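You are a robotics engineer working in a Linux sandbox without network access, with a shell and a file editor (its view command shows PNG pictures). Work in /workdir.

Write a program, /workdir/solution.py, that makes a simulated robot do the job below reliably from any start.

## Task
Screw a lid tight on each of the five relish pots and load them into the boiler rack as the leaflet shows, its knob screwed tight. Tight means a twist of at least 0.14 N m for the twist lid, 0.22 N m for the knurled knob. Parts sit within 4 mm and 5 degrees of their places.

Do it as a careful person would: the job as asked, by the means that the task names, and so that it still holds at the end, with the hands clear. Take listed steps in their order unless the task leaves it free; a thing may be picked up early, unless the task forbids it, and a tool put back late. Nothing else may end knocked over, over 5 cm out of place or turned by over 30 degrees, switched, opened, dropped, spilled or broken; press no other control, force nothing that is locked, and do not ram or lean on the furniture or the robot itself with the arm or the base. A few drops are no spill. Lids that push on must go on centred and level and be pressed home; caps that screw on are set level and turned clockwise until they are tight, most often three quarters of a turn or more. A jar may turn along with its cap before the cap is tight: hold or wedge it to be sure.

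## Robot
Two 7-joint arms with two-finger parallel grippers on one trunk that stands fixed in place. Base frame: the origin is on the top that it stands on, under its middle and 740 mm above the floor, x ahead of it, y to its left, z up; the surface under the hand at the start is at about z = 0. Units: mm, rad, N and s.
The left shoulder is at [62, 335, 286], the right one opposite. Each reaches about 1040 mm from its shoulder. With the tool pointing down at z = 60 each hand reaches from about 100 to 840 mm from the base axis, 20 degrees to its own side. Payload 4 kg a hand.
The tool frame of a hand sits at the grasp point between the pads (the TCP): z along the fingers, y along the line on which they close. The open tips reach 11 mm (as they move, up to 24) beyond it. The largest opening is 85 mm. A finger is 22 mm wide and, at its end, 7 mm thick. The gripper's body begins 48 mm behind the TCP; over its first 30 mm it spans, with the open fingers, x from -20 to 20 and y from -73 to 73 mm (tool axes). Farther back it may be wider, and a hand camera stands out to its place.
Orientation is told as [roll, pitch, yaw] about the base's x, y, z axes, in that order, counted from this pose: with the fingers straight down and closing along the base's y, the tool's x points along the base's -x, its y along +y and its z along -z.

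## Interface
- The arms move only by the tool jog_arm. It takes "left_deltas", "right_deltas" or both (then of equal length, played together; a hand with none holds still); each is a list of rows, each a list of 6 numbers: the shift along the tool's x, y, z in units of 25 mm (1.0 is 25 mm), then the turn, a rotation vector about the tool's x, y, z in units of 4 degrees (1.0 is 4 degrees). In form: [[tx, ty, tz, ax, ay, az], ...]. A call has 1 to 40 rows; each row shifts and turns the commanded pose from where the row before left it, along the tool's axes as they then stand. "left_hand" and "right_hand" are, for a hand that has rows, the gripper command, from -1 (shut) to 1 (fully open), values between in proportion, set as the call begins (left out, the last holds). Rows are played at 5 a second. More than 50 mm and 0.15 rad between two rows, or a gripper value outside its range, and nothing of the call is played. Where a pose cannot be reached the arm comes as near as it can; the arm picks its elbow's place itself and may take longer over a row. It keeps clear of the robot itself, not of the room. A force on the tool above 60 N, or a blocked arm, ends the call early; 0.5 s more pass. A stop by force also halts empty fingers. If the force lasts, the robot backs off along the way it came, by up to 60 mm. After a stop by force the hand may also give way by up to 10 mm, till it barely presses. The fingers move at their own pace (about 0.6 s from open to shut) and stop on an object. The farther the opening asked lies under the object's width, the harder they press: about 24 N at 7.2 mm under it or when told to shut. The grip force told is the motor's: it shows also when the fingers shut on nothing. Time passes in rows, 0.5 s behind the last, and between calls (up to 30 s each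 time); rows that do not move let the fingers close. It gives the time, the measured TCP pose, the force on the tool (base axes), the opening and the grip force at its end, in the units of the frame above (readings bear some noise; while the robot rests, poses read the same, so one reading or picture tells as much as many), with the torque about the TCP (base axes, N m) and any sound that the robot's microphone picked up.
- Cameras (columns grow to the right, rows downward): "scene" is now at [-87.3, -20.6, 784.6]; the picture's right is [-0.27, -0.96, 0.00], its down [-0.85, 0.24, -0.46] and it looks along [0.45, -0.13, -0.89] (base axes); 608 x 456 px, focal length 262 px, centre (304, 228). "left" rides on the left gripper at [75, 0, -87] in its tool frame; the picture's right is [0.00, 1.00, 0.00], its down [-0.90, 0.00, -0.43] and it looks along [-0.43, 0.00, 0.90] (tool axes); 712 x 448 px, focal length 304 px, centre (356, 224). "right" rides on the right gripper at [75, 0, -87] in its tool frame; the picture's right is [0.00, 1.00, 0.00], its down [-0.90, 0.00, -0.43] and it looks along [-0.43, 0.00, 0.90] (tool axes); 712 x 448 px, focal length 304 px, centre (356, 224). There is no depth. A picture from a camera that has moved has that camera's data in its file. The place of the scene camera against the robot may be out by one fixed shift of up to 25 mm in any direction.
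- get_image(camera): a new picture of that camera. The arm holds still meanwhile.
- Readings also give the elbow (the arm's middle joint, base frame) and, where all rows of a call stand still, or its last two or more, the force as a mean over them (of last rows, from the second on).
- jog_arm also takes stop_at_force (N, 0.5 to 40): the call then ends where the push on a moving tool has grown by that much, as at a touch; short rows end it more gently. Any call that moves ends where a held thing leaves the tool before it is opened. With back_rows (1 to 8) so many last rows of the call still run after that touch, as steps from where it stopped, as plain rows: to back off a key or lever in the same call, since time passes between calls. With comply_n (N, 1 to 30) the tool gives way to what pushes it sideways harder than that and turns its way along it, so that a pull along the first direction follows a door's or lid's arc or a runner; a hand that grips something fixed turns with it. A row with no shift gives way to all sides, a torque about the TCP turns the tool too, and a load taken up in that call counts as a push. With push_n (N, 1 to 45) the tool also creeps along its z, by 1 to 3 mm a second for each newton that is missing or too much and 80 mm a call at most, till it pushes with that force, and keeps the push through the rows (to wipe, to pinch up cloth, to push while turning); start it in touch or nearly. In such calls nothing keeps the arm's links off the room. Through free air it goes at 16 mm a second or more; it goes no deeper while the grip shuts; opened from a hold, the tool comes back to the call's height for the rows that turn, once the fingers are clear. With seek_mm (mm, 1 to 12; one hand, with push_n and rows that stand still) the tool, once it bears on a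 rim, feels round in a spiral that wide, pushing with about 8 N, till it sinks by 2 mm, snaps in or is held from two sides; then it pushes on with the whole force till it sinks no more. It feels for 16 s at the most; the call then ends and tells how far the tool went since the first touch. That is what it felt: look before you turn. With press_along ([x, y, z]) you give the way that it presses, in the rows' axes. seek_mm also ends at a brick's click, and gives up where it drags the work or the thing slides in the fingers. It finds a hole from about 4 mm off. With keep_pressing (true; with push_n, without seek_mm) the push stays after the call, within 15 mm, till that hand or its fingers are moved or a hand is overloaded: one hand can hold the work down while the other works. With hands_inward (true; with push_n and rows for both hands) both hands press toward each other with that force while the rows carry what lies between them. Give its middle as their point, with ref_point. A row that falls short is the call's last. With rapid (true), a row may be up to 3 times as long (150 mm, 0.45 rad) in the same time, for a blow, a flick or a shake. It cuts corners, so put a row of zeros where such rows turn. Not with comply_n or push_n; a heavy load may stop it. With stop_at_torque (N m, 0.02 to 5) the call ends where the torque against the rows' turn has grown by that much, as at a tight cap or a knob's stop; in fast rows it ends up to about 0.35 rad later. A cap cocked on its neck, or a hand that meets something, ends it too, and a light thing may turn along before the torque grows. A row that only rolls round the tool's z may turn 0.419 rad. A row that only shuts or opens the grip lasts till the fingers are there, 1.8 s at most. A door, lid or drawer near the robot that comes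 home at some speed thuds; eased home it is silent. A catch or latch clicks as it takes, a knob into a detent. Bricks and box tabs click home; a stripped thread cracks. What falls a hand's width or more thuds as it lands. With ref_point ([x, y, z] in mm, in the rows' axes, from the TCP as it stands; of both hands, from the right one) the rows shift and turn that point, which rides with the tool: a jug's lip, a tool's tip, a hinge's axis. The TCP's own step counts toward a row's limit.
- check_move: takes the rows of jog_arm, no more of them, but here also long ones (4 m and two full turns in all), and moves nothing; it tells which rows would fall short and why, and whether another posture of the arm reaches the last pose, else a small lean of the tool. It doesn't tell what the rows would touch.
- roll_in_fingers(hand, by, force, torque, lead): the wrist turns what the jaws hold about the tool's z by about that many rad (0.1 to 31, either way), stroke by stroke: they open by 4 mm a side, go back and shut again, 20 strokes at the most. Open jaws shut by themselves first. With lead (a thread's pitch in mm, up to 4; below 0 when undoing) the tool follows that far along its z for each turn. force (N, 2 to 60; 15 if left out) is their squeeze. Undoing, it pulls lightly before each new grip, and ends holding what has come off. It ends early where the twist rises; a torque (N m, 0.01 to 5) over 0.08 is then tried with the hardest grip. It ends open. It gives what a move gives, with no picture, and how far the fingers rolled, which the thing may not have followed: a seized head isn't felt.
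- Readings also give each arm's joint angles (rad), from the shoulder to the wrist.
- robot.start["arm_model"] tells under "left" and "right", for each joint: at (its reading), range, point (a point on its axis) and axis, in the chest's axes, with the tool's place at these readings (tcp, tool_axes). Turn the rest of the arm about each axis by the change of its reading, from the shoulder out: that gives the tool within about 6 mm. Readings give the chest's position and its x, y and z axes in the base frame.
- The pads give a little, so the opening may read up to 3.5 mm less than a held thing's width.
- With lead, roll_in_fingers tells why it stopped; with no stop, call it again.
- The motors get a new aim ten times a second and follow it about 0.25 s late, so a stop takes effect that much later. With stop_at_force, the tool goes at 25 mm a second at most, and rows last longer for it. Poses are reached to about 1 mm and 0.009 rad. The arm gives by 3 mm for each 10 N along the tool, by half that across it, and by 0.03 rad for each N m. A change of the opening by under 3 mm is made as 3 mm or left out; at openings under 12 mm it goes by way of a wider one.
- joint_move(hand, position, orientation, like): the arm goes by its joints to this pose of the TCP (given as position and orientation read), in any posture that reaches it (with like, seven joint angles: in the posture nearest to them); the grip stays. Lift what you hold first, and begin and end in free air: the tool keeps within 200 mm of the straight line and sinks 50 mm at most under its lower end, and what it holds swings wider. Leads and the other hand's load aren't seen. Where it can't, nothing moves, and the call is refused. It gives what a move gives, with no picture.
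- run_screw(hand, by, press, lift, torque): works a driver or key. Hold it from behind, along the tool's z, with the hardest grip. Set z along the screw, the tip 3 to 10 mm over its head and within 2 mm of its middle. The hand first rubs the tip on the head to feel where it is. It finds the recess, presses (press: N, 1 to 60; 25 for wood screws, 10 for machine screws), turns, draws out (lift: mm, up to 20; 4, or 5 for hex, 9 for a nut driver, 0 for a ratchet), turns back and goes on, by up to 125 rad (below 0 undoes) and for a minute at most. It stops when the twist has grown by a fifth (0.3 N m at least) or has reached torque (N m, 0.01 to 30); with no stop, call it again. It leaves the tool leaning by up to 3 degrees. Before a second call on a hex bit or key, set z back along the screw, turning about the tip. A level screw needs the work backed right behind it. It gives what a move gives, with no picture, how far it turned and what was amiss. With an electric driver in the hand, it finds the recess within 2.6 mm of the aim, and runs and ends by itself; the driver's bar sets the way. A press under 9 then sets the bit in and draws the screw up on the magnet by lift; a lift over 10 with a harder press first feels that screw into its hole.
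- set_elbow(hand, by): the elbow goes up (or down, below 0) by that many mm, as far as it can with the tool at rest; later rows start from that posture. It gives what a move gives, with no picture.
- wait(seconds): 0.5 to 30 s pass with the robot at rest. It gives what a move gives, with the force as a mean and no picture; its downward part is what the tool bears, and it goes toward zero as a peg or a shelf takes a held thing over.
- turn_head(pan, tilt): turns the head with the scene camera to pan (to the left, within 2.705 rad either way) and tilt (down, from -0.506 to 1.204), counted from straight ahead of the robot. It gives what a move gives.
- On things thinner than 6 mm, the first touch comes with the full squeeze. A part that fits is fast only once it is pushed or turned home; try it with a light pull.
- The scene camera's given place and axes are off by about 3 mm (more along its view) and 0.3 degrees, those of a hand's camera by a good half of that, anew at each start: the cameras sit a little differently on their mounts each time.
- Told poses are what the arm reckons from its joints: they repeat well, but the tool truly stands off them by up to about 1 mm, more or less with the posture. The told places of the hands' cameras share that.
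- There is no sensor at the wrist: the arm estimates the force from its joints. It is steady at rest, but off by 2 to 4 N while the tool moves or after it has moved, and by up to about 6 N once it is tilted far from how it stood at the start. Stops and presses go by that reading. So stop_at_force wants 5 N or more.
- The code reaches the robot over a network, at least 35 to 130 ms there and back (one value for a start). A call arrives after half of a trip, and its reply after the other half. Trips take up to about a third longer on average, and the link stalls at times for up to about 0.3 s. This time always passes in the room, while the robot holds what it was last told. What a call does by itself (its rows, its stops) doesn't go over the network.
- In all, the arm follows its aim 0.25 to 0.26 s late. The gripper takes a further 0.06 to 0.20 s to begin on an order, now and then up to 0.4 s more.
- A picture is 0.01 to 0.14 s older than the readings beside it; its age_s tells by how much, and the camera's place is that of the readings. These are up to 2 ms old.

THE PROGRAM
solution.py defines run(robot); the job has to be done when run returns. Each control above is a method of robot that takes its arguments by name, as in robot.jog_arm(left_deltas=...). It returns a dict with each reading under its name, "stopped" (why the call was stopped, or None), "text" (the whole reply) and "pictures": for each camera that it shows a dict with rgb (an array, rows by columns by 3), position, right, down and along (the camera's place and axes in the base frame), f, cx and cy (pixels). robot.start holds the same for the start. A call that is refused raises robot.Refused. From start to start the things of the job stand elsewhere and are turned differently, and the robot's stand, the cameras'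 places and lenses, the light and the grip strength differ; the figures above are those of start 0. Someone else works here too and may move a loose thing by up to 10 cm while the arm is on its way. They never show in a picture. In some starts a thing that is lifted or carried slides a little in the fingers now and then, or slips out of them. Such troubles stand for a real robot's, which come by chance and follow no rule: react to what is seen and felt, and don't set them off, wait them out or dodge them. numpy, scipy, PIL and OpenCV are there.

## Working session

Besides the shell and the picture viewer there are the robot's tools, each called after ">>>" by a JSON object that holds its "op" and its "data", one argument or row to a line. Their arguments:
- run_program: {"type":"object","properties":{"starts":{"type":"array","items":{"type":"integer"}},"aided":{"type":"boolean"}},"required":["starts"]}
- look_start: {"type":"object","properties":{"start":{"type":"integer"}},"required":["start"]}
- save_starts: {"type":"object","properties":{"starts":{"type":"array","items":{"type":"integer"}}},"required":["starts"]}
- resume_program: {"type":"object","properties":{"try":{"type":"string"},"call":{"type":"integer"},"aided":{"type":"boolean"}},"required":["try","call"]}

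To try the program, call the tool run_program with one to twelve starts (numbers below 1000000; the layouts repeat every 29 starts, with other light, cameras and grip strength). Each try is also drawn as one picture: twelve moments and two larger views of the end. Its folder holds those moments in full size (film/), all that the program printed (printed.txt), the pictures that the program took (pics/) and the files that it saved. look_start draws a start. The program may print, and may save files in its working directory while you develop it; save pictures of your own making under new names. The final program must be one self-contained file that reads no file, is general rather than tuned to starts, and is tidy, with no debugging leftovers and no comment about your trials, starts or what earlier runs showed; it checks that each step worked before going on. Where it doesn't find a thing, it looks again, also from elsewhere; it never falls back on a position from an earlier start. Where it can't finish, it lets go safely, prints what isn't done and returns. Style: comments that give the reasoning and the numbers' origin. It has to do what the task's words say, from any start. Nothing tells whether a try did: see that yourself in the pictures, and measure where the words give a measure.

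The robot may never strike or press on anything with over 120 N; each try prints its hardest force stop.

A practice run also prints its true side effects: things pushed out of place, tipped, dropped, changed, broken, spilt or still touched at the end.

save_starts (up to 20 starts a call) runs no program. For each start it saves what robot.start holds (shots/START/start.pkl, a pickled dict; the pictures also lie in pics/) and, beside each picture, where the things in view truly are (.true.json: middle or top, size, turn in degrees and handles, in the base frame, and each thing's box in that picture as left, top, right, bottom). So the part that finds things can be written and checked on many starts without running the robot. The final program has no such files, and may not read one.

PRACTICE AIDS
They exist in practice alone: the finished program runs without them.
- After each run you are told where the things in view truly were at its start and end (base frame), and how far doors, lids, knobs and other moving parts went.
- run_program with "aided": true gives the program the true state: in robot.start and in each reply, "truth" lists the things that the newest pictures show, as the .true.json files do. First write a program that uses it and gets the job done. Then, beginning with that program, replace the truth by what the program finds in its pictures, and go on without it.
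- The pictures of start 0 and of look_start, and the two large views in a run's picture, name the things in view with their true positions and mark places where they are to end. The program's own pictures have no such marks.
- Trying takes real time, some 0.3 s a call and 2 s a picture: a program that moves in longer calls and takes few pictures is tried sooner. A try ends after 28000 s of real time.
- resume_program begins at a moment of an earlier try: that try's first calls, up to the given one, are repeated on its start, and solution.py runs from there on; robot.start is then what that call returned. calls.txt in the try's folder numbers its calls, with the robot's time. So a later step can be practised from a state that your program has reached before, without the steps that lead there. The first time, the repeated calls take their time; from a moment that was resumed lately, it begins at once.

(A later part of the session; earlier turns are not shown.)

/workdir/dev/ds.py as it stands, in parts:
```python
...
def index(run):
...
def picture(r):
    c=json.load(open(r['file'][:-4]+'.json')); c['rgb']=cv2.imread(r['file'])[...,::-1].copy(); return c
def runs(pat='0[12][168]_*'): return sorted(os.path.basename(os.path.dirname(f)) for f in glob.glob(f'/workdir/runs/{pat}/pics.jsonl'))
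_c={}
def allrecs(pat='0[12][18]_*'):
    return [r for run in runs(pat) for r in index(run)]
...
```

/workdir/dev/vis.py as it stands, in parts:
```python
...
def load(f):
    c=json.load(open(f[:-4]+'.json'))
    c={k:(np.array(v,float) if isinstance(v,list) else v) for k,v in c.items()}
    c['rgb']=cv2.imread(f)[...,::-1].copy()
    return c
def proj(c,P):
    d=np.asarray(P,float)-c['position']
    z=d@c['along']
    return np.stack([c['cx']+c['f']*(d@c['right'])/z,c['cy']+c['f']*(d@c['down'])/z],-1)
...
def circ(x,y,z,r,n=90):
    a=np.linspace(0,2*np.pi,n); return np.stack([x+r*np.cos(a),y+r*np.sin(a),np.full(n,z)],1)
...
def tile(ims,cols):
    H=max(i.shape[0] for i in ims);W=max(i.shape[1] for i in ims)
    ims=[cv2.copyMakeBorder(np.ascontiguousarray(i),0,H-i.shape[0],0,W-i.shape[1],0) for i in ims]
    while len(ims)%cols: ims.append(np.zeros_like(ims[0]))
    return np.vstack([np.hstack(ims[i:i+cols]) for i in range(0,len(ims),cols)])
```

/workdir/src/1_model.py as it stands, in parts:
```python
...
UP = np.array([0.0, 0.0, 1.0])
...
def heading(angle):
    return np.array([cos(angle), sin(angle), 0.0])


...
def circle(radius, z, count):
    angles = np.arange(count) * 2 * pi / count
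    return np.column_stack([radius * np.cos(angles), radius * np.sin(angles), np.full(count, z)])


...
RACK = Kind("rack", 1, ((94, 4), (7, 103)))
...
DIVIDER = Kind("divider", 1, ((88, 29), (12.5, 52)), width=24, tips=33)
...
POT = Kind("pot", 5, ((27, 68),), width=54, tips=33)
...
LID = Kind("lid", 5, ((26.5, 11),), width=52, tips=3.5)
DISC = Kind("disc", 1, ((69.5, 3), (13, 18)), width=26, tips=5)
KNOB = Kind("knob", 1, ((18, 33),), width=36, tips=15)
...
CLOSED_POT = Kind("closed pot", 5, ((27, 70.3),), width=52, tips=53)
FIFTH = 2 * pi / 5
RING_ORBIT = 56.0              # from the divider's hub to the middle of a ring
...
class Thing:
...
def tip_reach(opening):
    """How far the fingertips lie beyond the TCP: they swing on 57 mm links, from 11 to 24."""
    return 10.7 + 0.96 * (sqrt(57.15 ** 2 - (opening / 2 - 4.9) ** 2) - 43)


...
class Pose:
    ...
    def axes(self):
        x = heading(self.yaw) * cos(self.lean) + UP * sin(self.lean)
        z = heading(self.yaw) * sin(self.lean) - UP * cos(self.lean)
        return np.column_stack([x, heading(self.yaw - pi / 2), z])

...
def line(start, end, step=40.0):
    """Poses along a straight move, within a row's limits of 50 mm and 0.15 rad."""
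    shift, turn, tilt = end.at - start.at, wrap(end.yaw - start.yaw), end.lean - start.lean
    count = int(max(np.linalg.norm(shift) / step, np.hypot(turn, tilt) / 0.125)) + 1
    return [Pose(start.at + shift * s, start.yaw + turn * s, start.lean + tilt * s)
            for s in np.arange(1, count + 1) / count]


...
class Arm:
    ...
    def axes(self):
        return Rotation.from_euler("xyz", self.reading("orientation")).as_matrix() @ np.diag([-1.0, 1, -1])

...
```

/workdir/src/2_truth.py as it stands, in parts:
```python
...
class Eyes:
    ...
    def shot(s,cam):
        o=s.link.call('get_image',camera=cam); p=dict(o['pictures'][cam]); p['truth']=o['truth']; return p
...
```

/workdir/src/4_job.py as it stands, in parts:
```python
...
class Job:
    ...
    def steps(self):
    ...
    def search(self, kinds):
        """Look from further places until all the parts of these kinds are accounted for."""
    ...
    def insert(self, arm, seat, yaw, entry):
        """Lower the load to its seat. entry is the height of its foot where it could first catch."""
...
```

>>> {"op": "run_program", "data": {
  "starts": [50,51,53,54,55,57],
  "aided": true
}}

```text
start 50: the program ran to its end; ended at 67 s after 36 calls; force stops 0; side effects: none; picture: runs/023_start50/film.png
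truly, at the start (base frame, mm): boiler rack middle [470.0, -50.0, 52.0], turned 0.0 degrees; ring divider middle [912.0, -102.0, 26.0], turned -83.0 degrees; relish pot middle [311.0, -125.0, 34.0], turned -111.0 degrees; relish pot middle [-1.0, -100.0, 34.0], turned 76.0 degrees; relish pot middle [87.0, -81.0, 34.0], turned -108.0 degrees; relish pot middle [279.0, -36.0, 34.0], turned -23.0 degrees; relish pot middle [311.0, -316.0, 34.0], turned 111.0 degrees; clamp disc middle [90.0, 161.0, 9.0], turned 163.0 degrees; twist lid middle [543.0, -221.0, 6.0], turned 148.0 degrees; twist lid middle [863.0, 81.0, 6.0], turned -131.0 degrees; twist lid middle [715.0, -128.0, 6.0], turned -80.0 degrees; twist lid middle [751.0, 35.0, 6.0], turned -164.0 degrees; twist lid middle [274.0, 59.0, 6.0], turned -9.0 degrees; knurled knob middle [610.0, 89.0, 17.0], turned 41.0 degrees; leaflet middle [546.0, 262.0, 133.0], turned 0.0 degrees
truly, at the end (base frame, mm): boiler rack middle [470.0, -50.0, 52.0], turned 0.0 degrees; ring divider middle [912.0, -102.0, 26.0], turned -83.0 degrees; relish pot middle [311.0, -125.0, 34.0], turned -111.0 degrees; relish pot middle [-1.0, -100.0, 34.0], turned 76.0 degrees; relish pot middle [87.0, -81.0, 34.0], turned -108.0 degrees; relish pot middle [279.0, -36.0, 34.0], turned -23.0 degrees; relish pot middle [311.0, -316.0, 34.0], turned 111.0 degrees; clamp disc middle [90.0, 161.0, 9.0], turned 163.0 degrees; twist lid middle [543.0, -221.0, 6.0], turned 148.0 degrees; twist lid middle [863.0, 81.0, 6.0], turned -131.0 degrees; twist lid middle [715.0, -128.0, 6.0], turned -80.0 degrees; twist lid middle [751.0, 35.0, 6.0], turned -164.0 degrees; twist lid middle [274.0, 59.0, 6.0], turned -9.0 degrees; knurled knob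 middle [610.0, 89.0, 17.0], turned 41.0 degrees; leaflet middle [546.0, 262.0, 133.0], turned 0.0 degrees
table (np.float64(-130.0), np.float64(-400.0)) (np.float64(1110.0), np.float64(490.0)) Leaflet(front=array([546., 166.,   0.]), back=array([6.123234e-17, 1.000000e+00, 0.000000e+00]))
The rack is loaded.

start 51: the program ran to its end; ended at 66 s after 36 calls; force stops 0; side effects: none; picture: runs/023_start51/film.png
truly, at the start (base frame, mm): boiler rack middle [336.0, 185.0, 52.0], turned -105.0 degrees; ring divider middle [375.0, -293.0, 26.0], turned -32.0 degrees; relish pot middle [444.0, 467.0, 34.0], turned 28.0 degrees; relish pot middle [176.0, 369.0, 34.0], turned -13.0 degrees; relish pot middle [431.0, 351.0, 34.0], turned -70.0 degrees; relish pot middle [313.0, 373.0, 34.0], turned -71.0 degrees; relish pot middle [330.0, 474.0, 34.0], turned 97.0 degrees; clamp disc middle [453.0, 639.0, 9.0], turned -36.0 degrees; twist lid middle [134.0, 138.0, 6.0], turned 85.0 degrees; twist lid middle [230.0, -77.0, 6.0], turned -70.0 degrees; twist lid middle [131.0, 26.0, 6.0], turned 56.0 degrees; twist lid middle [392.0, -69.0, 6.0], turned -86.0 degrees; twist lid middle [312.0, -23.0, 6.0], turned -78.0 degrees; knurled knob middle [400.0, 7.0, 17.0], turned -161.0 degrees; leaflet middle [620.0, 240.0, 133.0], turned -84.0 degrees
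truly, at the end (base frame, mm): boiler rack middle [336.0, 185.0, 52.0], turned -105.0 degrees; ring divider middle [375.0, -293.0, 26.0], turned -32.0 degrees; relish pot middle [444.0, 467.0, 34.0], turned 28.0 degrees; relish pot middle [176.0, 369.0, 34.0], turned -13.0 degrees; relish pot middle [431.0, 351.0, 34.0], turned -70.0 degrees; relish pot middle [313.0, 373.0, 34.0], turned -71.0 degrees; relish pot middle [330.0, 474.0, 34.0], turned 97.0 degrees; clamp disc middle [453.0, 639.0, 9.0], turned -36.0 degrees; twist lid middle [134.0, 138.0, 6.0], turned 85.0 degrees; twist lid middle [230.0, -77.0, 6.0], turned -70.0 degrees; twist lid middle [131.0, 26.0, 6.0], turned 56.0 degrees; twist lid middle [392.0, -69.0, 6.0], turned -86.0 degrees; twist lid middle [312.0, -23.0, 6.0], turned -78.0 degrees; knurled knob middle [400.0, 7.0, 17.0], turned -161.0 degrees; leaflet middle [620.0, 240.0, 133.0], turned -84.0 degrees
table (np.float64(-50.0), np.float64(-420.0)) (np.float64(840.0), np.float64(800.0)) Leaflet(front=array([524.52589804, 229.96526753,   0.        ]), back=array([0.9945219 , 0.10452846, 0.        ]))
The rack is loaded.

start 53: the program ran to its end; ended at 65 s after 36 calls; force stops 0; side effects: none; picture: runs/023_start53/film.png
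truly, at the start (base frame, mm): boiler rack middle [470.0, -65.0, 52.0], turned -2.0 degrees; ring divider middle [889.0, -102.0, 26.0], turned -84.0 degrees; relish pot middle [301.0, -37.0, 34.0], turned -17.0 degrees; relish pot middle [385.0, -232.0, 34.0], turned 60.0 degrees; relish pot middle [119.0, -186.0, 34.0], turned 140.0 degrees; relish pot middle [107.0, -70.0, 34.0], turned 96.0 degrees; relish pot middle [377.0, 85.0, 34.0], turned -61.0 degrees; clamp disc middle [106.0, 154.0, 9.0], turned 56.0 degrees; twist lid middle [619.0, -305.0, 6.0], turned -23.0 degrees; twist lid middle [627.0, 60.0, 6.0], turned 90.0 degrees; twist lid middle [526.0, 90.0, 6.0], turned -5.0 degrees; twist lid middle [677.0, -44.0, 6.0], turned -176.0 degrees; twist lid middle [745.0, 51.0, 6.0], turned -138.0 degrees; knurled knob middle [497.0, -298.0, 17.0], turned 122.0 degrees; leaflet middle [444.0, 287.0, 133.0], turned -1.0 degrees
truly, at the end (base frame, mm): boiler rack middle [470.0, -65.0, 52.0], turned -2.0 degrees; ring divider middle [889.0, -102.0, 26.0], turned -84.0 degrees; relish pot middle [301.0, -37.0, 34.0], turned -17.0 degrees; relish pot middle [385.0, -232.0, 34.0], turned 60.0 degrees; relish pot middle [119.0, -186.0, 34.0], turned 140.0 degrees; relish pot middle [107.0, -70.0, 34.0], turned 96.0 degrees; relish pot middle [377.0, 85.0, 34.0], turned -61.0 degrees; clamp disc middle [106.0, 154.0, 9.0], turned 56.0 degrees; twist lid middle [619.0, -305.0, 6.0], turned -23.0 degrees; twist lid middle [627.0, 60.0, 6.0], turned 90.0 degrees; twist lid middle [526.0, 90.0, 6.0], turned -5.0 degrees; twist lid middle [677.0, -44.0, 6.0], turned -176.0 degrees; twist lid middle [745.0, 51.0, 6.0], turned -138.0 degrees; knurled knob middle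 [497.0, -298.0, 17.0], turned 122.0 degrees; leaflet middle [444.0, 287.0, 133.0], turned -1.0 degrees
table (np.float64(-130.0), np.float64(-410.0)) (np.float64(1120.0), np.float64(490.0)) Leaflet(front=array([442.32456898, 191.01462126,   0.        ]), back=array([0.01745241, 0.9998477 , 0.        ]))
The rack is loaded.

start 54: the program ran to its end; ended at 68 s after 36 calls; force stops 0; side effects: none; picture: runs/023_start54/film.png
truly, at the start (base frame, mm): boiler rack middle [462.0, -61.0, 52.0], turned 3.0 degrees; ring divider middle [934.0, -44.0, 26.0], turned 31.0 degrees; relish pot middle [282.0, -245.0, 34.0], turned -92.0 degrees; relish pot middle [147.0, -17.0, 34.0], turned -89.0 degrees; relish pot middle [-8.0, -151.0, 34.0], turned -164.0 degrees; relish pot middle [251.0, 29.0, 34.0], turned 0.0 degrees; relish pot middle [294.0, -111.0, 34.0], turned 147.0 degrees; clamp disc middle [102.0, 190.0, 9.0], turned -7.0 degrees; twist lid middle [649.0, -70.0, 6.0], turned -35.0 degrees; twist lid middle [611.0, 118.0, 6.0], turned 57.0 degrees; twist lid middle [428.0, 113.0, 6.0], turned 121.0 degrees; twist lid middle [713.0, -219.0, 6.0], turned 153.0 degrees; twist lid middle [485.0, -281.0, 6.0], turned 43.0 degrees; knurled knob middle [772.0, 68.0, 17.0], turned -124.0 degrees; leaflet middle [502.0, 273.0, 133.0], turned 1.0 degrees
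truly, at the end (base frame, mm): boiler rack middle [462.0, -61.0, 52.0], turned 3.0 degrees; ring divider middle [934.0, -44.0, 26.0], turned 31.0 degrees; relish pot middle [282.0, -245.0, 34.0], turned -92.0 degrees; relish pot middle [147.0, -17.0, 34.0], turned -89.0 degrees; relish pot middle [-8.0, -151.0, 34.0], turned -164.0 degrees; relish pot middle [251.0, 29.0, 34.0], turned 0.0 degrees; relish pot middle [294.0, -111.0, 34.0], turned 147.0 degrees; clamp disc middle [102.0, 190.0, 9.0], turned -7.0 degrees; twist lid middle [649.0, -70.0, 6.0], turned -35.0 degrees; twist lid middle [611.0, 118.0, 6.0], turned 57.0 degrees; twist lid middle [428.0, 113.0, 6.0], turned 121.0 degrees; twist lid middle [713.0, -219.0, 6.0], turned 153.0 degrees; twist lid middle [485.0, -281.0, 6.0], turned 43.0 degrees; knurled knob middle [772.0, 68.0, 17.0], turned -124.0 degrees; leaflet middle [502.0, 273.0, 133.0], turned 1.0 degrees
table (np.float64(-130.0), np.float64(-400.0)) (np.float64(1100.0), np.float64(490.0)) Leaflet(front=array([503.67543102, 177.01462126,   0.        ]), back=array([-0.01745241,  0.9998477 ,  0.        ]))
The rack is loaded.

start 55: the program ran to its end; ended at 68 s after 39 calls; force stops 0; side effects: none; picture: runs/023_start55/film.png
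truly, at the start (base frame, mm): boiler rack middle [300.0, 180.0, 52.0], turned -90.0 degrees; ring divider middle [435.0, -210.0, 26.0], turned -99.0 degrees; relish pot middle [161.0, 329.0, 34.0], turned 148.0 degrees; relish pot middle [366.0, 410.0, 34.0], turned -87.0 degrees; relish pot middle [253.0, 355.0, 34.0], turned 150.0 degrees; clamp disc middle [375.0, 586.0, 9.0], turned 179.0 degrees; twist lid middle [221.0, -100.0, 6.0], turned -54.0 degrees; twist lid middle [473.0, 43.0, 6.0], turned -110.0 degrees; twist lid middle [303.0, -13.0, 6.0], turned 166.0 degrees; twist lid middle [143.0, 237.0, 6.0], turned -98.0 degrees; twist lid middle [179.0, 1.0, 6.0], turned -136.0 degrees; knurled knob middle [443.0, -64.0, 17.0], turned 65.0 degrees; leaflet middle [630.0, 172.0, 133.0], turned -91.0 degrees
truly, at the end (base frame, mm): boiler rack middle [300.0, 180.0, 52.0], turned -90.0 degrees; ring divider middle [435.0, -210.0, 26.0], turned -99.0 degrees; relish pot middle [161.0, 329.0, 34.0], turned 148.0 degrees; relish pot middle [366.0, 410.0, 34.0], turned -87.0 degrees; relish pot middle [253.0, 355.0, 34.0], turned 150.0 degrees; clamp disc middle [375.0, 586.0, 9.0], turned 179.0 degrees; twist lid middle [221.0, -100.0, 6.0], turned -54.0 degrees; twist lid middle [473.0, 43.0, 6.0], turned -110.0 degrees; twist lid middle [303.0, -13.0, 6.0], turned 166.0 degrees; twist lid middle [143.0, 237.0, 6.0], turned -98.0 degrees; twist lid middle [179.0, 1.0, 6.0], turned -136.0 degrees; knurled knob middle [443.0, -64.0, 17.0], turned 65.0 degrees; leaflet middle [630.0, 172.0, 133.0], turned -91.0 degrees
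table (np.float64(-40.0), np.float64(-430.0)) (np.float64(860.0), np.float64(790.0)) Leaflet(front=array([534.01462126, 173.67543102,   0.        ]), back=array([ 0.9998477 , -0.01745241,  0.        ]))
The rack is loaded.

start 57: the program ran to its end; ended at 67 s after 36 calls; force stops 0; side effects: none; picture: runs/023_start57/film.png
truly, at the start (base frame, mm): boiler rack middle [501.0, -41.0, 52.0], turned 88.0 degrees; ring divider middle [906.0, -132.0, 26.0], turned 82.0 degrees; relish pot middle [260.0, -31.0, 34.0], turned -88.0 degrees; relish pot middle [353.0, -131.0, 34.0], turned -66.0 degrees; relish pot middle [266.0, -227.0, 34.0], turned 124.0 degrees; relish pot middle [377.0, -280.0, 34.0], turned -56.0 degrees; relish pot middle [183.0, 78.0, 34.0], turned -180.0 degrees; clamp disc middle [114.0, -198.0, 9.0], turned 92.0 degrees; twist lid middle [628.0, -379.0, 6.0], turned 91.0 degrees; twist lid middle [778.0, 90.0, 6.0], turned 45.0 degrees; twist lid middle [479.0, -235.0, 6.0], turned -116.0 degrees; twist lid middle [676.0, -125.0, 6.0], turned -72.0 degrees; twist lid middle [672.0, -21.0, 6.0], turned -45.0 degrees; knurled knob middle [663.0, -216.0, 17.0], turned 15.0 degrees; leaflet middle [478.0, 205.0, 133.0], turned -6.0 degrees
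truly, at the end (base frame, mm): boiler rack middle [501.0, -41.0, 52.0], turned 88.0 degrees; ring divider middle [906.0, -132.0, 26.0], turned 82.0 degrees; relish pot middle [260.0, -31.0, 34.0], turned -88.0 degrees; relish pot middle [353.0, -131.0, 34.0], turned -66.0 degrees; relish pot middle [266.0, -227.0, 34.0], turned 124.0 degrees; relish pot middle [377.0, -280.0, 34.0], turned -56.0 degrees; relish pot middle [183.0, 78.0, 34.0], turned -180.0 degrees; clamp disc middle [114.0, -198.0, 9.0], turned 92.0 degrees; twist lid middle [628.0, -379.0, 6.0], turned 91.0 degrees; twist lid middle [778.0, 90.0, 6.0], turned 45.0 degrees; twist lid middle [479.0, -235.0, 6.0], turned -116.0 degrees; twist lid middle [676.0, -125.0, 6.0], turned -72.0 degrees; twist lid middle [672.0, -21.0, 6.0], turned -45.0 degrees; knurled knob middle [663.0, -216.0, 17.0], turned 15.0 degrees; leaflet middle [478.0, 205.0, 133.0], turned -6.0 degrees
table (np.float64(-90.0), np.float64(-450.0)) (np.float64(1150.0), np.float64(440.0)) Leaflet(front=array([467.96526753, 109.52589804,   0.        ]), back=array([0.10452846, 0.9945219 , 0.        ]))
The rack is loaded.
```

```bash
cd /workdir; sed -i "s/def allrecs(pat='0\[12\]\[18\]_\*')/def allrecs(pat='0[12][1238]_*')/" dev/ds.py; cat > /tmp/a.py <<'E'
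import sys; sys.path.insert(0,'dev')
from ds import *; from vis import *
print(runs('0[12][1238]_*'))
ims=[]
for run in ['022_start35','022_start38','023_start57']:
    R=index(run); ims+=[cv2.imread(R[i]['file']) for i in (0,1,2)]+[cv2.imread(R[i]['file']) for i in (3,5,6)]
cv2.imwrite('v/a.png',cv2.resize(tile(ims,3),None,fx=.7,fy=.7,interpolation=cv2.INTER_AREA))
E
python /tmp/a.py
```

```text
['018_start10', '018_start11', '018_start15', '018_start27', '021_start0', '021_start16', '021_start2', '021_start20', '021_start23', '021_start27', '021_start5', '021_start8', '022_start30', '022_start32', '022_start33', '022_start35', '022_start36', '022_start38', '022_start41', '022_start42', '022_start43', '022_start46', '022_start47', '022_start48', '023_start50', '023_start51', '023_start53', '023_start54', '023_start55', '023_start57']
```

View /workdir/v/a.png

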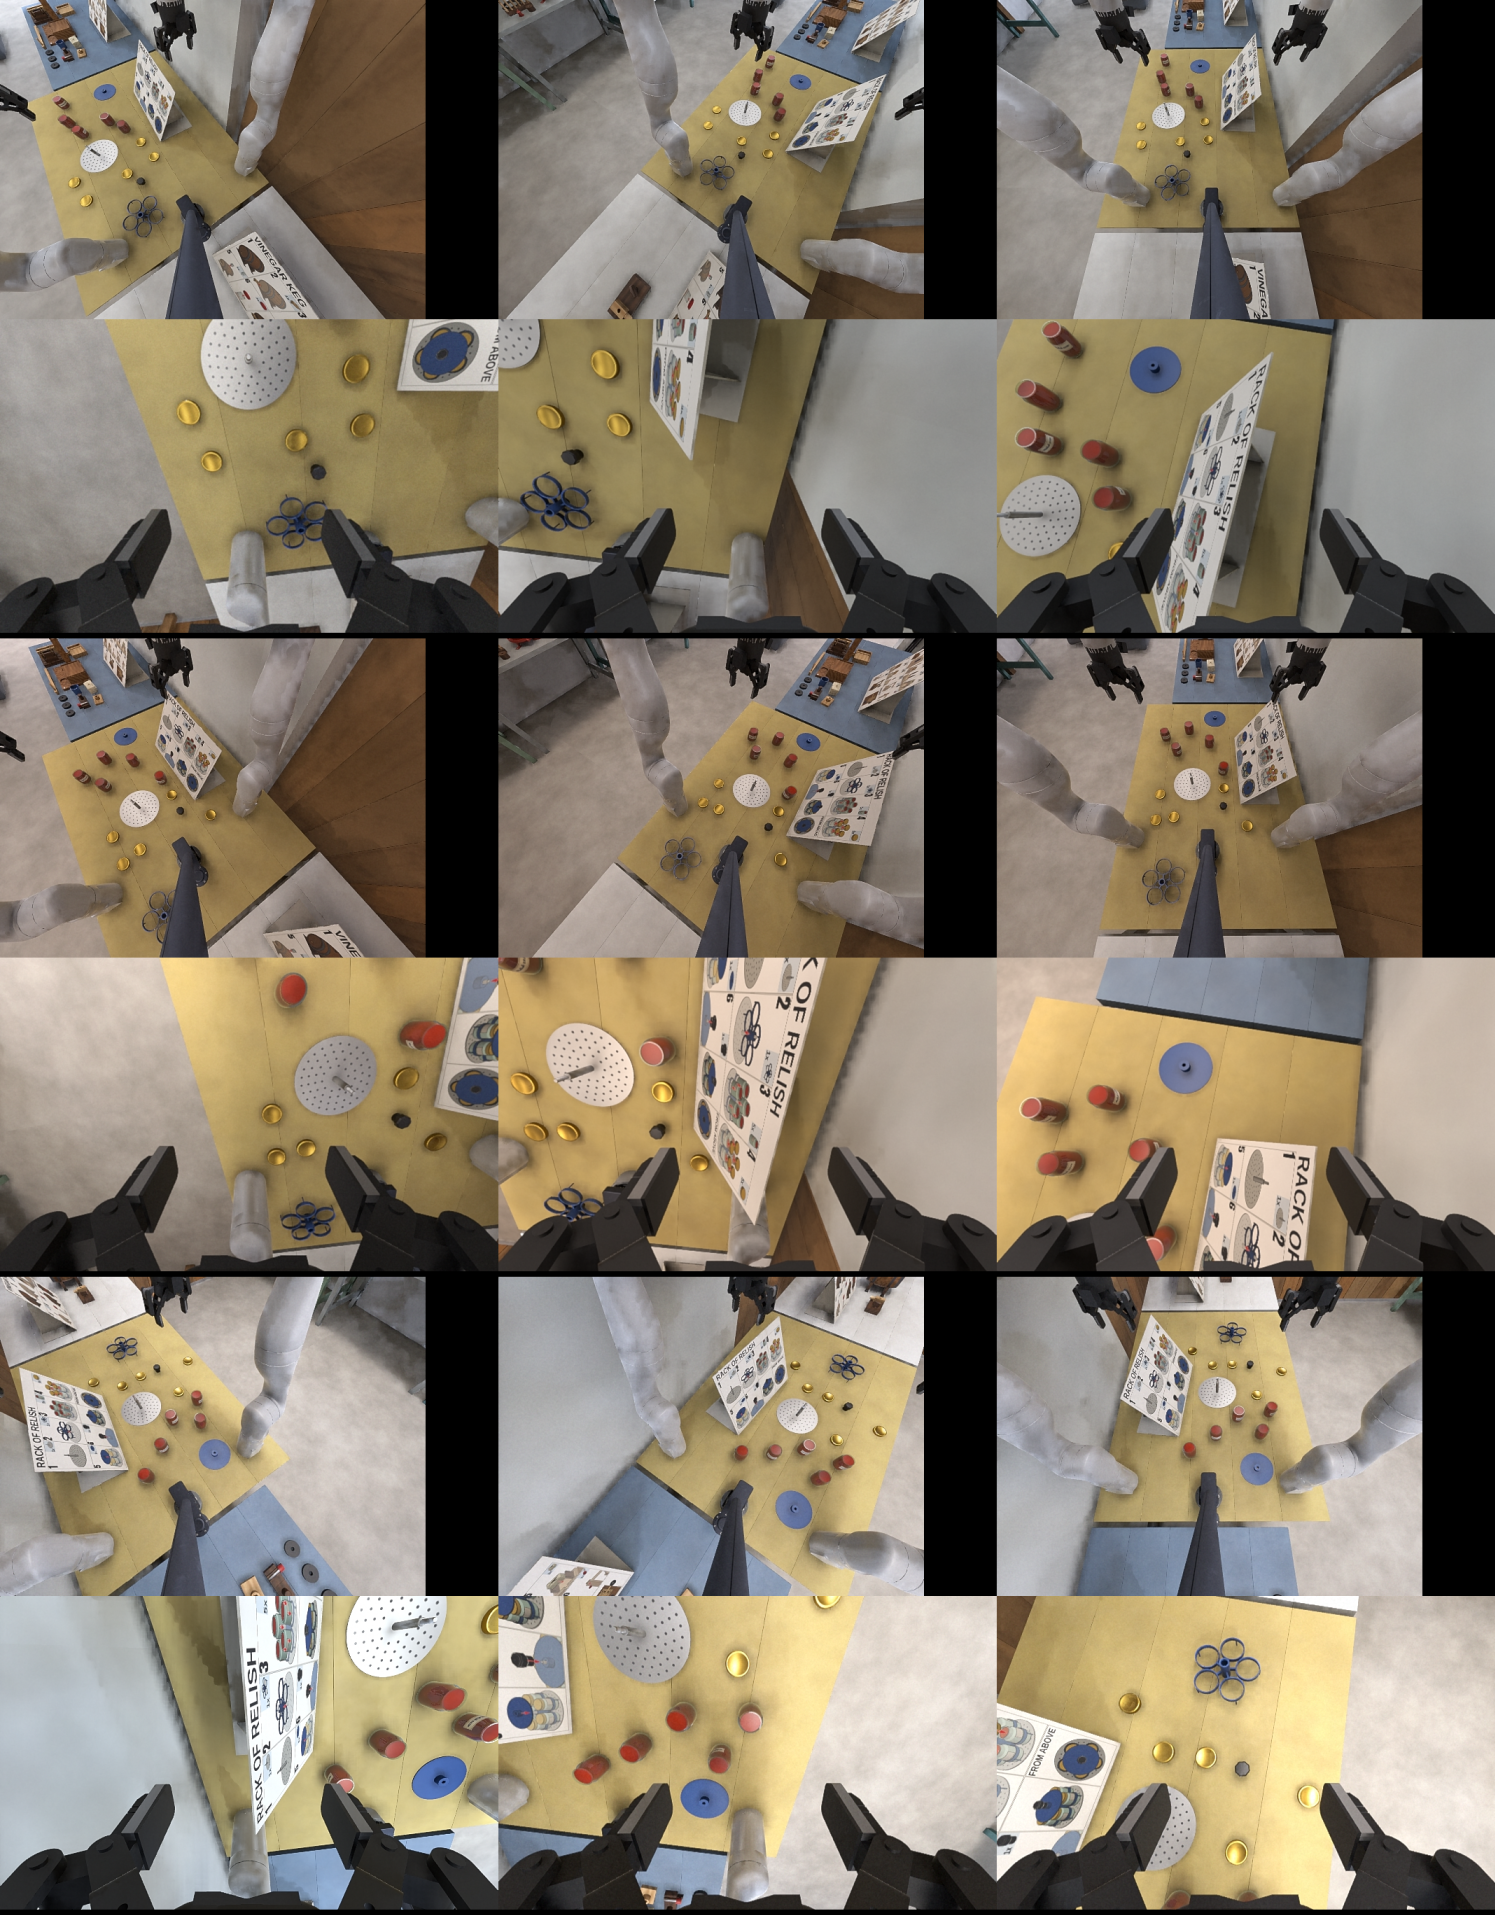

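```bash
cd /workdir; cat > /tmp/a.py <<'E'
import sys; sys.path.insert(0,'dev')
from ds import *; from vis import *
rows=[]
for run in runs('0[12][1238]_*'):
  R=index(run)
  for cam in ('scene','left','right'):
    r=[r for r in R if r['cam']==cam and r['who'].endswith(('true_up','from_head'))]
    if not r: continue
    r=r[-1]; c=load(r['file']); t=[t for t in r['truth'] if t['name']=='boiler rack']
    if not t: continue
    t=t[0]
    L=np.log(cv2.GaussianBlur(c['rgb'],(0,0),1).astype('f4')+4); u,v=L[...,0]-L[...,1],L[...,2]-L[...,1]
    def at(rad,z):
        q=proj(c,circ(*t['centre'][:2],z,rad,60)).astype(int); q=q[(q>=0).all(1)&(q[:,0]<u.shape[1])&(q[:,1]<u.shape[0])]
        return [np.median(a[q[:,1],q[:,0]]) for a in (u,v,L[...,1])]
    rows.append(at(115,0)+at(70,4)+[cam=='scene'])
rows=np.array(rows); o=np.argsort(rows[:,1])
print(np.round(rows[o][::4],2)); print('diff',np.percentile(rows[:,:3]-rows[:,3:6],[0,10,50,90,100],axis=0).round(2)); print(np.percentile(rows[:,:6],[0,10,50,90,100],axis=0).round(2))
E
python /tmp/a.py
```

```text
[[ 0.18 -0.52  4.98  0.08 -0.11  4.88  1.  ]
 [ 0.17 -0.5   4.98  0.07 -0.09  5.07  0.  ]
 [ 0.15 -0.49  5.12  0.05 -0.08  5.    1.  ]
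 [ 0.2  -0.48  5.14  0.   -0.06  5.55  0.  ]
 [ 0.13 -0.47  4.9   0.03 -0.06  4.93  0.  ]
 [ 0.15 -0.47  5.08  0.04 -0.04  5.15  0.  ]
 [ 0.14 -0.46  4.87  0.03 -0.07  5.27  0.  ]
 [ 0.14 -0.46  4.92  0.04 -0.05  4.94  0.  ]
 [ 0.13 -0.45  4.95  0.01  0.01  4.89  1.  ]
 [ 0.14 -0.45  5.05  0.05 -0.06  5.35  0.  ]
 [ 0.14 -0.44  4.99  0.05 -0.05  4.85  1.  ]
 [ 0.13 -0.44  5.15  0.03 -0.04  5.16  0.  ]
 [ 0.15 -0.44  5.03  0.05 -0.02  5.16  0.  ]
 [ 0.19 -0.43  4.87  0.08 -0.02  4.86  0.  ]
 [ 0.12 -0.42  4.96  0.03 -0.03  5.21  0.  ]
 [ 0.11 -0.42  4.79  0.   -0.03  5.16  0.  ]
 [ 0.12 -0.41  5.05  0.   -0.01  5.44  0.  ]
 [ 0.11 -0.41  4.91  0.01 -0.01  5.01  0.  ]
 [ 0.11 -0.4   5.03  0.01  0.    5.34  1.  ]
 [ 0.12 -0.38  5.12  0.03 -0.01  5.33  1.  ]
 [ 0.11 -0.36  5.09  0.01  0.03  5.02  1.  ]
 [ 0.07 -0.35  5.14 -0.03  0.05  5.16  0.  ]
 [-0.13 -0.28  4.99 -0.23  0.12  5.07  0.  ]]
diff [[ 0.08 -0.48 -0.45]
 [ 0.09 -0.42 -0.4 ]
 [ 0.1  -0.4  -0.16]
 [ 0.11 -0.38  0.08]
 [ 0.21 -0.34  0.18]]
[[-0.13 -0.52  4.77 -0.23 -0.11  4.78]
 [ 0.08 -0.48  4.87 -0.02 -0.08  4.87]
 [ 0.13 -0.44  5.03  0.02 -0.04  5.2 ]
 [ 0.17 -0.37  5.16  0.07  0.02  5.5 ]
 [ 0.21 -0.28  5.39  0.09  0.12  5.56]]
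```

```bash
cd /workdir; grep -h "LOAD" runs/0{18,21}_*/log.txt | awk '{$1="";$2="";print}' | python -c "
import sys,re
for l in sys.stdin:
    d=[float(x) for x in re.search(r'\[(.*)\]',l).group(1).split()]
    if max(map(abs,d))>1.8: print(l.strip())
" | head -60; grep -h LOAD runs/0{18,21}_*/log.txt | wc -l
```

```text
pot [-0.4 -0.3 -3.5] tilt 0 ang -0.7
lid [ 1.9 -1. -0.1] tilt 0 ang -0.1
knob [ 2.9 -1.8 0.1] tilt 0 ang -0.9
divider [ 0.3 -0.5 -7.6] tilt 0 ang -9.0
lid [0.4 0.2 4.4] tilt 1 ang 2.9
pot [ 2.8 0.1 -1.1] tilt 0 ang -122.0
pot [-0.4 1.9 -0.5] tilt 0 ang 0.5
pot [ 1.2 1.5 -1.9] tilt 0 ang -3.9
lid [-0.9 1.9 -0.6] tilt 0 ang -5.0
lid [-0.9 1.9 0.1] tilt 1 ang 0.5
pot [-0.5 2.2 -0.5] tilt 0 ang -77.4
knob [-0.7 2.1 -0.1] tilt 0 ang -0.8
237
```

```bash
cd /workdir; cat > src/2_eyes.py <<'E'
# ---------------------------------------------------------------------------- pictures

def ramp(values, low, high):
    return np.clip((values - low) / (high - low), 0, 1)


@dataclass(frozen=True, eq=False)
class Rim:
    """Points along an upright wall that has this colour on its inside.

    Points and outward normals are complex numbers, x + iy, in the thing's own frame. Where the
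    wall faces the camera its outline is its bottom edge, elsewhere its top edge.
    """
    colour: str
    points: np.ndarray
    normals: np.ndarray
    bottom: object
    top: object
    depth: float = 12.0   # how far inside the wall the colour is sure


def round_rim(colour, radius, bottom, top, count, middles=(0,), depth=12.0):
    """The rim of a cylinder; a radius below zero stands for a bore."""
    spokes = np.exp(2j * pi * np.arange(count) / count)
    points = np.concatenate([middle + abs(radius) * spokes for middle in middles])
    return Rim(colour, points, np.tile(np.sign(radius) * spokes, len(middles)), bottom, top, depth)


def ring_rims(middles, count):
    return [round_rim("blue", radius, 19, 29, count, middles, depth=1.0) for radius in (30.5, -28.5)]


RING_MIDDLES = RING_ORBIT * np.exp(1j * FIFTH * np.arange(5))
OUTLINES = {
    RACK: [round_rim("grey", 94, 0, 4, 90)],
    DIVIDER: ring_rims(RING_MIDDLES, 12),
    POT: [round_rim("red", 20, 66, 66, 36), round_rim("relish", 21, 3, 66, 24)],
    LID: [round_rim("gold", 26.5, 0, 10.3, 36)],
    DISC: [round_rim("blue", 69.5, 0, 3, 60)],
    KNOB: [round_rim("grey", 17.5, 17, 33, 32)],
    CLOSED_POT: [round_rim("gold", 26.5, 59.3, 69.6, 36)],
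}


class Picture:
    """A picture with its geometry, and maps of how much each pixel looks like each material."""

    def __init__(self, shot, shift, hues):
        """shift corrects the camera's place; hues counts the tints that this camera has shown."""
        self.axes = np.array([shot["right"], shot["down"], shot["along"]], float)
        self.position = np.array(shot["position"], float) + shift
        self.focal, self.centre = shot["f"], np.array([shot["cx"], shot["cy"]]) - 0.5
        # Ratios of red and blue to green do not change with the light's strength, and a
        # camera's cast only shifts their logarithms. The table is the commonest yellow.
        red, green, blue = cv2.split(np.log(cv2.GaussianBlur(np.float32(shot["rgb"]), (0, 0), 0.7) + 4))
        red, blue, lit = red - green, blue - green, green > np.log(50)
        counts, reds, blues = np.histogram2d(red[lit], blue[lit], (60, 40), ((-0.27, 0.33), (-0.63, -0.23)))
        hues += counts
        row, column = np.unravel_index(cv2.GaussianBlur(hues, (0, 0), 1.5).argmax(), hues.shape)
        # Grey lies 0.4 from the table in blue: on these scales it has yellow 0, and the table 1.
        self.yellow = 1 + np.float32(blues[column] + 0.005 - blue) / 0.4
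        self.red = np.float32(red - reds[row] - 0.005) / 0.4
        self.light = green
        self.hidden = np.zeros(green.shape, np.uint8)
        self.maps = {}

    def paint(self, colour):
        yellow, red = self.yellow, self.red
        if colour == "table":
            return ramp(np.hypot(yellow - 1, red), 0.55, 0.25)
        if colour == "paper":
            return 1 - self.paint("table")
        if colour == "gold":
            return ramp(yellow, 1.1, 1.8)
        if colour == "red":
            return ramp(red, 0, 2.5) * 2
        if colour == "relish":
            return ramp(red, 0.1, 0.6)
        if colour == "blue":
            return ramp(yellow + red, 0.5, -1.5)
        if colour == "grey":
            return ramp(yellow, 0.9, 0.1) * ramp(yellow + red, -1.4, -0.8) * ramp(red, 0.4, 0.1)
        return self.light

    def project(self, points):
        seen = (points - self.position) @ self.axes.T
        return self.centre + self.focal * seen[..., :2] / np.maximum(seen[..., 2:], 1)

    def hide(self, points):
        """Leave out what lies behind the hull of these points."""
        pixels = np.clip(self.project(points), -30000, 30000).astype(np.int32)
        cv2.fillConvexPoly(self.hidden, cv2.convexHull(pixels), 1)
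        self.maps = {}

    def sample(self, colour, points):
        """The colour's strength at a table of points; NaN where they are hidden or out of view."""
        if colour not in self.maps:
            self.maps[colour] = np.float32(np.where(self.hidden, np.nan, self.paint(colour)))
        pixels = np.float32(np.clip(self.project(points), -9, 9999))
        return np.vstack([cv2.remap(self.maps[colour], pixels[first:first + 30000], None, cv2.INTER_LINEAR,
                                    borderValue=np.nan) for first in range(0, len(pixels), 30000)])

    def contrast(self, rims, places, gap):
        """How much more colour there is just inside the rims than outside, for places (x, y, z, angle)."""
        middles, turns = places[:, :1] + 1j * places[:, 1:2], np.exp(1j * places[:, 3:])
        # An edge is smeared over a pixel or so to each side.
        gap = np.maximum(gap, 1.2 * np.linalg.norm(places[:, :3] - self.position, axis=1, keepdims=True) / self.focal)
        parts = []
        for rim in rims:
            points, normals = middles + rim.points * turns, rim.normals * turns
            facing = ((complex(*self.position[:2]) - points) * normals.conj()).real > 0
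            z = places[:, 2:3] + np.where(facing, rim.bottom, rim.top)
            inside, outside = (self.sample(rim.colour, np.dstack([xy.real, xy.imag, z]))
                               for xy in (points - np.minimum(gap, rim.depth) * normals, points + gap * normals))
            parts.append(inside - outside)
        return np.hstack(parts)


def lattice(counts):
    return np.array(list(product(*(range(-count, count + 1) for count in counts))), float)


def fit(pictures, rims, places, step, moves):
    """The place (x, y, z, angle) where the rims show best: the best of these, refined in ever finer steps.

    moves are the changes of the place that are free, each scaled to shift the rims by a mm.
    """
    while True:
        scores = sum(np.nansum(picture.contrast(rims, places, 0.75 * step), axis=1) for picture in pictures)
        best, step = places[scores.argmax()], step / 2
        if step < 0.1:
            return best
        places = best + step * lattice([2] * len(moves)) @ moves
E
cat > dev/ev.py <<'E'
"""common for evaluation"""
import sys,types; sys.path.insert(0,'/workdir/dev')
from ds import *; import vis
S=types.ModuleType('S'); sys.modules['S']=S
exec(''.join(open('/workdir/src/'+f).read() for f in ['1_model.py','2_eyes.py','3_room.py']),S.__dict__)
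from S import *
from scipy.spatial.transform import Rotation
NAMES={'boiler rack':RACK,'ring divider':DIVIDER,'relish pot':POT,'twist lid':LID,'clamp disc':DISC,'knurled knob':KNOB}
def true_things(truth):
    out=[]
    for t in truth:
        if t['name'] in NAMES:
            k=NAMES[t['name']]; foot=np.array([*t['centre'][:2],t['foot_top_z'][0]],float); a=radians(t['yaw'])
            if k is DIVIDER: a-=pi/2; foot-=6.3*heading(a)
            out.append(Thing(k,foot,a)); out[-1].tilt=t['tilt']
    return out
def axes_of(r): return Rotation.from_euler('xyz',r['read']['orientation']).as_matrix()@np.diag([-1.,1,-1])
_H={}
def pic(r,shift=None):
    c=picture(r); h=_H.setdefault((r['run'],r['cam']),np.zeros((60,40)))
    p=Picture(c,np.zeros(3) if shift is None else shift@np.array([c['right'],c['down'],c['along']]),h); p.rgb=c['rgb']
    if r['read']:
        opening=r['read']['grip_width']; tip, face = tip_reach(opening), opening / 2
        pad=[(x,y,z) for x in(-12,12) for y,z in((face-1,tip+1),(face+8,tip+1),(face+16,tip-6),(face-1,tip-40),(face+16,tip-40))]
        link=[(x,y,z) for x in(-20,20) for y,z in((face-4,tip-36),(face+33,tip-44),(4,-56),(face+36,-75),(4,-75))]
        for b in (pad,link):
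            for s in(1,-1): p.hide(np.array(r['read']['position'])+(np.array(b)*[1,s,1])@axes_of(r).T)
        p.hidden[-25:]=1
    return p
E
cat > /tmp/a.py <<'E'
import sys; sys.path.insert(0,'dev')
from ev import *
ims=[]
for run,i in [('023_start57',3),('022_start38',2),('021_start5',34),('021_start5',14)]:
    r=index(run)[i]; p=pic(r)
    row=[p.rgb[...,::-1]]+[cv2.cvtColor(np.uint8(np.clip(np.where(p.hidden,.3,p.paint(c)),0,1)*255),cv2.COLOR_GRAY2BGR) for c in('table','gold','relish','blue','grey')]
    ims+=row
cv2.imwrite('v/a.png',cv2.resize(vis.tile(ims,3),None,fx=.55,fy=.55,interpolation=cv2.INTER_AREA))
E
python /tmp/a.py
```

```text
(no output)
```

View /workdir/v/a.png

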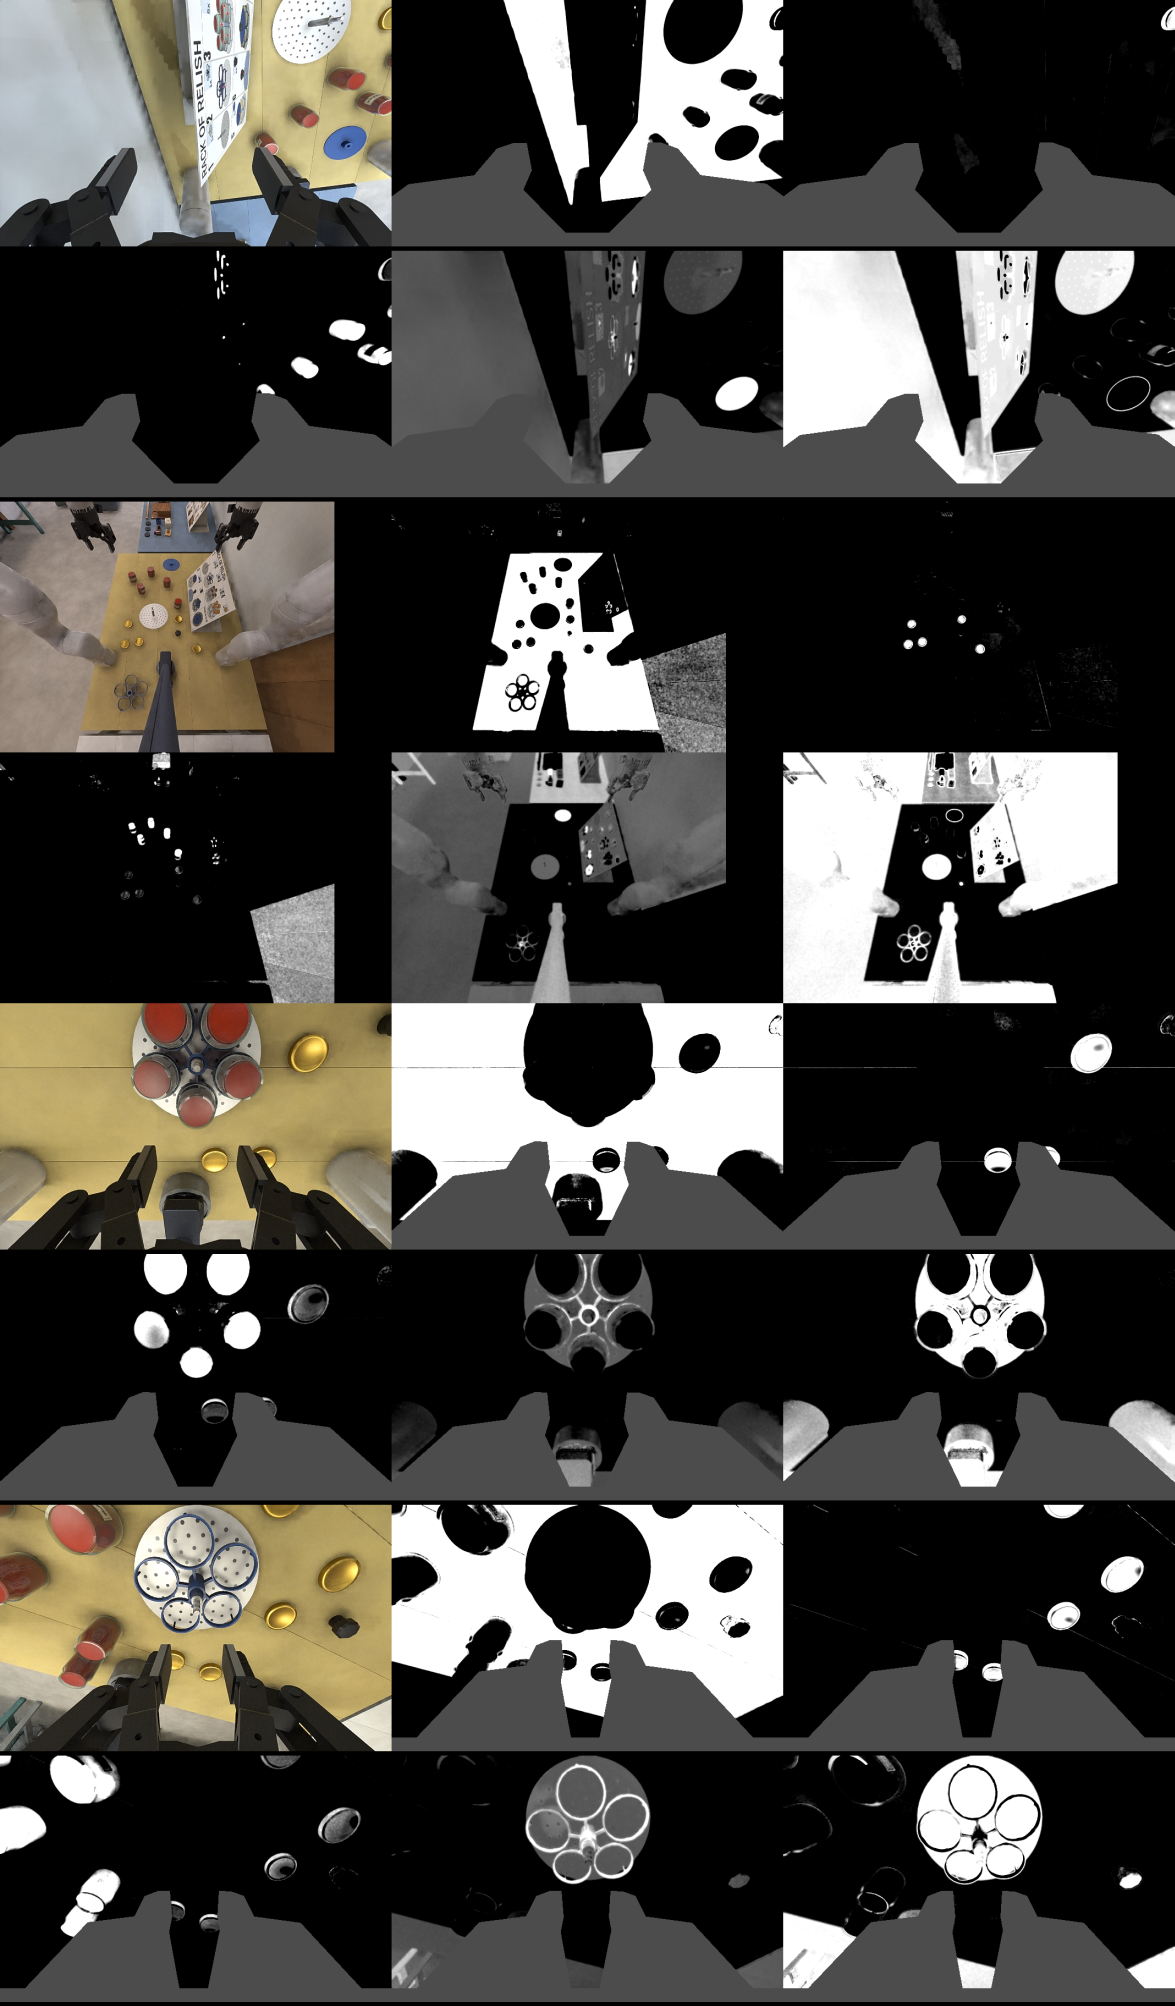

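```bash
cd /workdir; cat > /tmp/a.py <<'E'
import sys; sys.path.insert(0,'dev')
from ev import *
from collections import defaultdict
R=allrecs(); D=defaultdict(list); rng=np.random.default_rng(0)
for r in R:
    if r['cam']=='scene' or not r['who'].endswith(('pick','begin','true_up')) or (r['who'].endswith('pick') and rng.random()<.6): continue
    p=pic(r); tb=p.paint('table')>.9; l0=np.median(p.light[tb]) if tb.sum()>100 else 5
    def add(name,P):
        q=np.round(p.project(P)).astype(int)
        if (q<0).any() or (q[:,0]>=712).any() or (q[:,1]>=448).any() or p.hidden[q[:,1],q[:,0]].any(): return
        D[name]+=[(p.yellow[y,x],p.red[y,x],p.light[y,x]-l0) for x,y in q]
    for t in true_things(r['truth']):
        if t.foot[2]>2 or np.linalg.norm(t.foot-p.position)>520: continue
        d=(p.position-t.foot)*[1,1,0]; dist=np.linalg.norm(d); d/=dist
        if t.kind is LID: add('gold',t.foot+np.vstack([circle(21,10,8),circle(10,10,4)]))
        if t.kind is POT:
            add('top',t.foot+circle(15,66,8))
            if dist>70: add('body',t.foot+26*d+np.outer([8,14,20,26,32,40],UP))
        if t.kind is DISC: add('disc',t.foot+circle(55,3,12))
        if t.kind is RACK and 'find' in r['step']: add('rack',t.foot+circle(86,4,12))
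        if t.kind is KNOB:
            add('ktop',t.foot+circle(10,33,8))
            if dist>70: add('kside',t.foot+17*d+np.outer([21,25,29],UP))
        if t.kind is KNOB: add('table',t.foot+circle(45,0,6))
col=dict(gold=(0,180,255),top=(0,0,255),body=(80,80,160),disc=(255,0,0),rack=(150,150,150),ktop=(0,0,0),kside=(200,0,200),table=(0,160,0))
im=np.full((700,1500,3),255,'u1')
for g in np.arange(-3,3.1,.5):
    w=(120,)*3 if g==int(g) else (220,)*3
    for o in (0,750): cv2.line(im,(o+int(300+g*150),0),(o+int(300+g*150),700),w) if 0<300+g*150<750 else 0
    cv2.line(im,(0,int(500-g*150)),(750,int(500-g*150)),w); cv2.line(im,(750,int(200-g*150)),(1500,int(200-g*150)),w)
for k,v in D.items():
    v=np.array(v); print(k,len(v),np.percentile(v,[2,10,50,90,98],axis=0).T.round(2).tolist())
    for y,rd,l in v[rng.permutation(len(v))[:900]]:
        cv2.circle(im,(int(300+y*150),int(500-rd*150)),1,col[k],-1); cv2.circle(im,(int(1050+y*150),int(200-l*150)),1,col[k],-1)
cv2.imwrite('v/a.png',im)
E
time python /tmp/a.py
```

```text
rack 1452 [[-0.14, -0.07, 0.02, 0.08, 0.13], [-0.4, -0.31, -0.25, -0.22, -0.19], [-0.24, -0.13, 0.25, 0.45, 0.53]]
top 1728 [[0.04, 0.14, 0.39, 0.88, 1.16], [0.2, 0.7, 1.6, 2.29, 2.51], [-1.29, -1.15, -0.78, -0.3, -0.09]]
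body 2088 [[0.24, 0.38, 0.81, 0.96, 1.04], [-0.11, -0.0, 0.6, 0.98, 1.19], [-1.24, -1.11, -0.96, -0.38, -0.07]]
gold 4212 [[0.94, 1.5, 1.97, 2.2, 2.47], [-0.25, -0.0, 0.23, 0.34, 0.43], [-0.71, -0.54, -0.11, 0.32, 0.46]]
kside 288 [[-0.08, 0.05, 0.8, 1.17, 1.33], [-0.27, -0.17, 0.03, 0.14, 0.24], [-1.78, -1.59, -1.44, -0.96, -0.72]]
table 420 [[-0.03, 0.92, 1.01, 1.08, 1.19], [-0.15, -0.03, 0.01, 0.05, 0.07], [-1.18, -0.26, -0.04, 0.06, 0.1]]
disc 264 [[-1.23, -1.19, -0.88, -0.61, -0.53], [-1.16, -1.08, -0.75, -0.55, -0.49], [-0.72, -0.65, -0.41, -0.22, -0.14]]
ktop 680 [[-0.18, -0.11, 0.01, 0.13, 0.81], [-0.3, -0.25, -0.19, -0.1, 0.01], [-1.41, -1.22, -0.93, -0.51, -0.32]]
real	0m17.714s
user	0m16.268s
sys	0m0.884s
```

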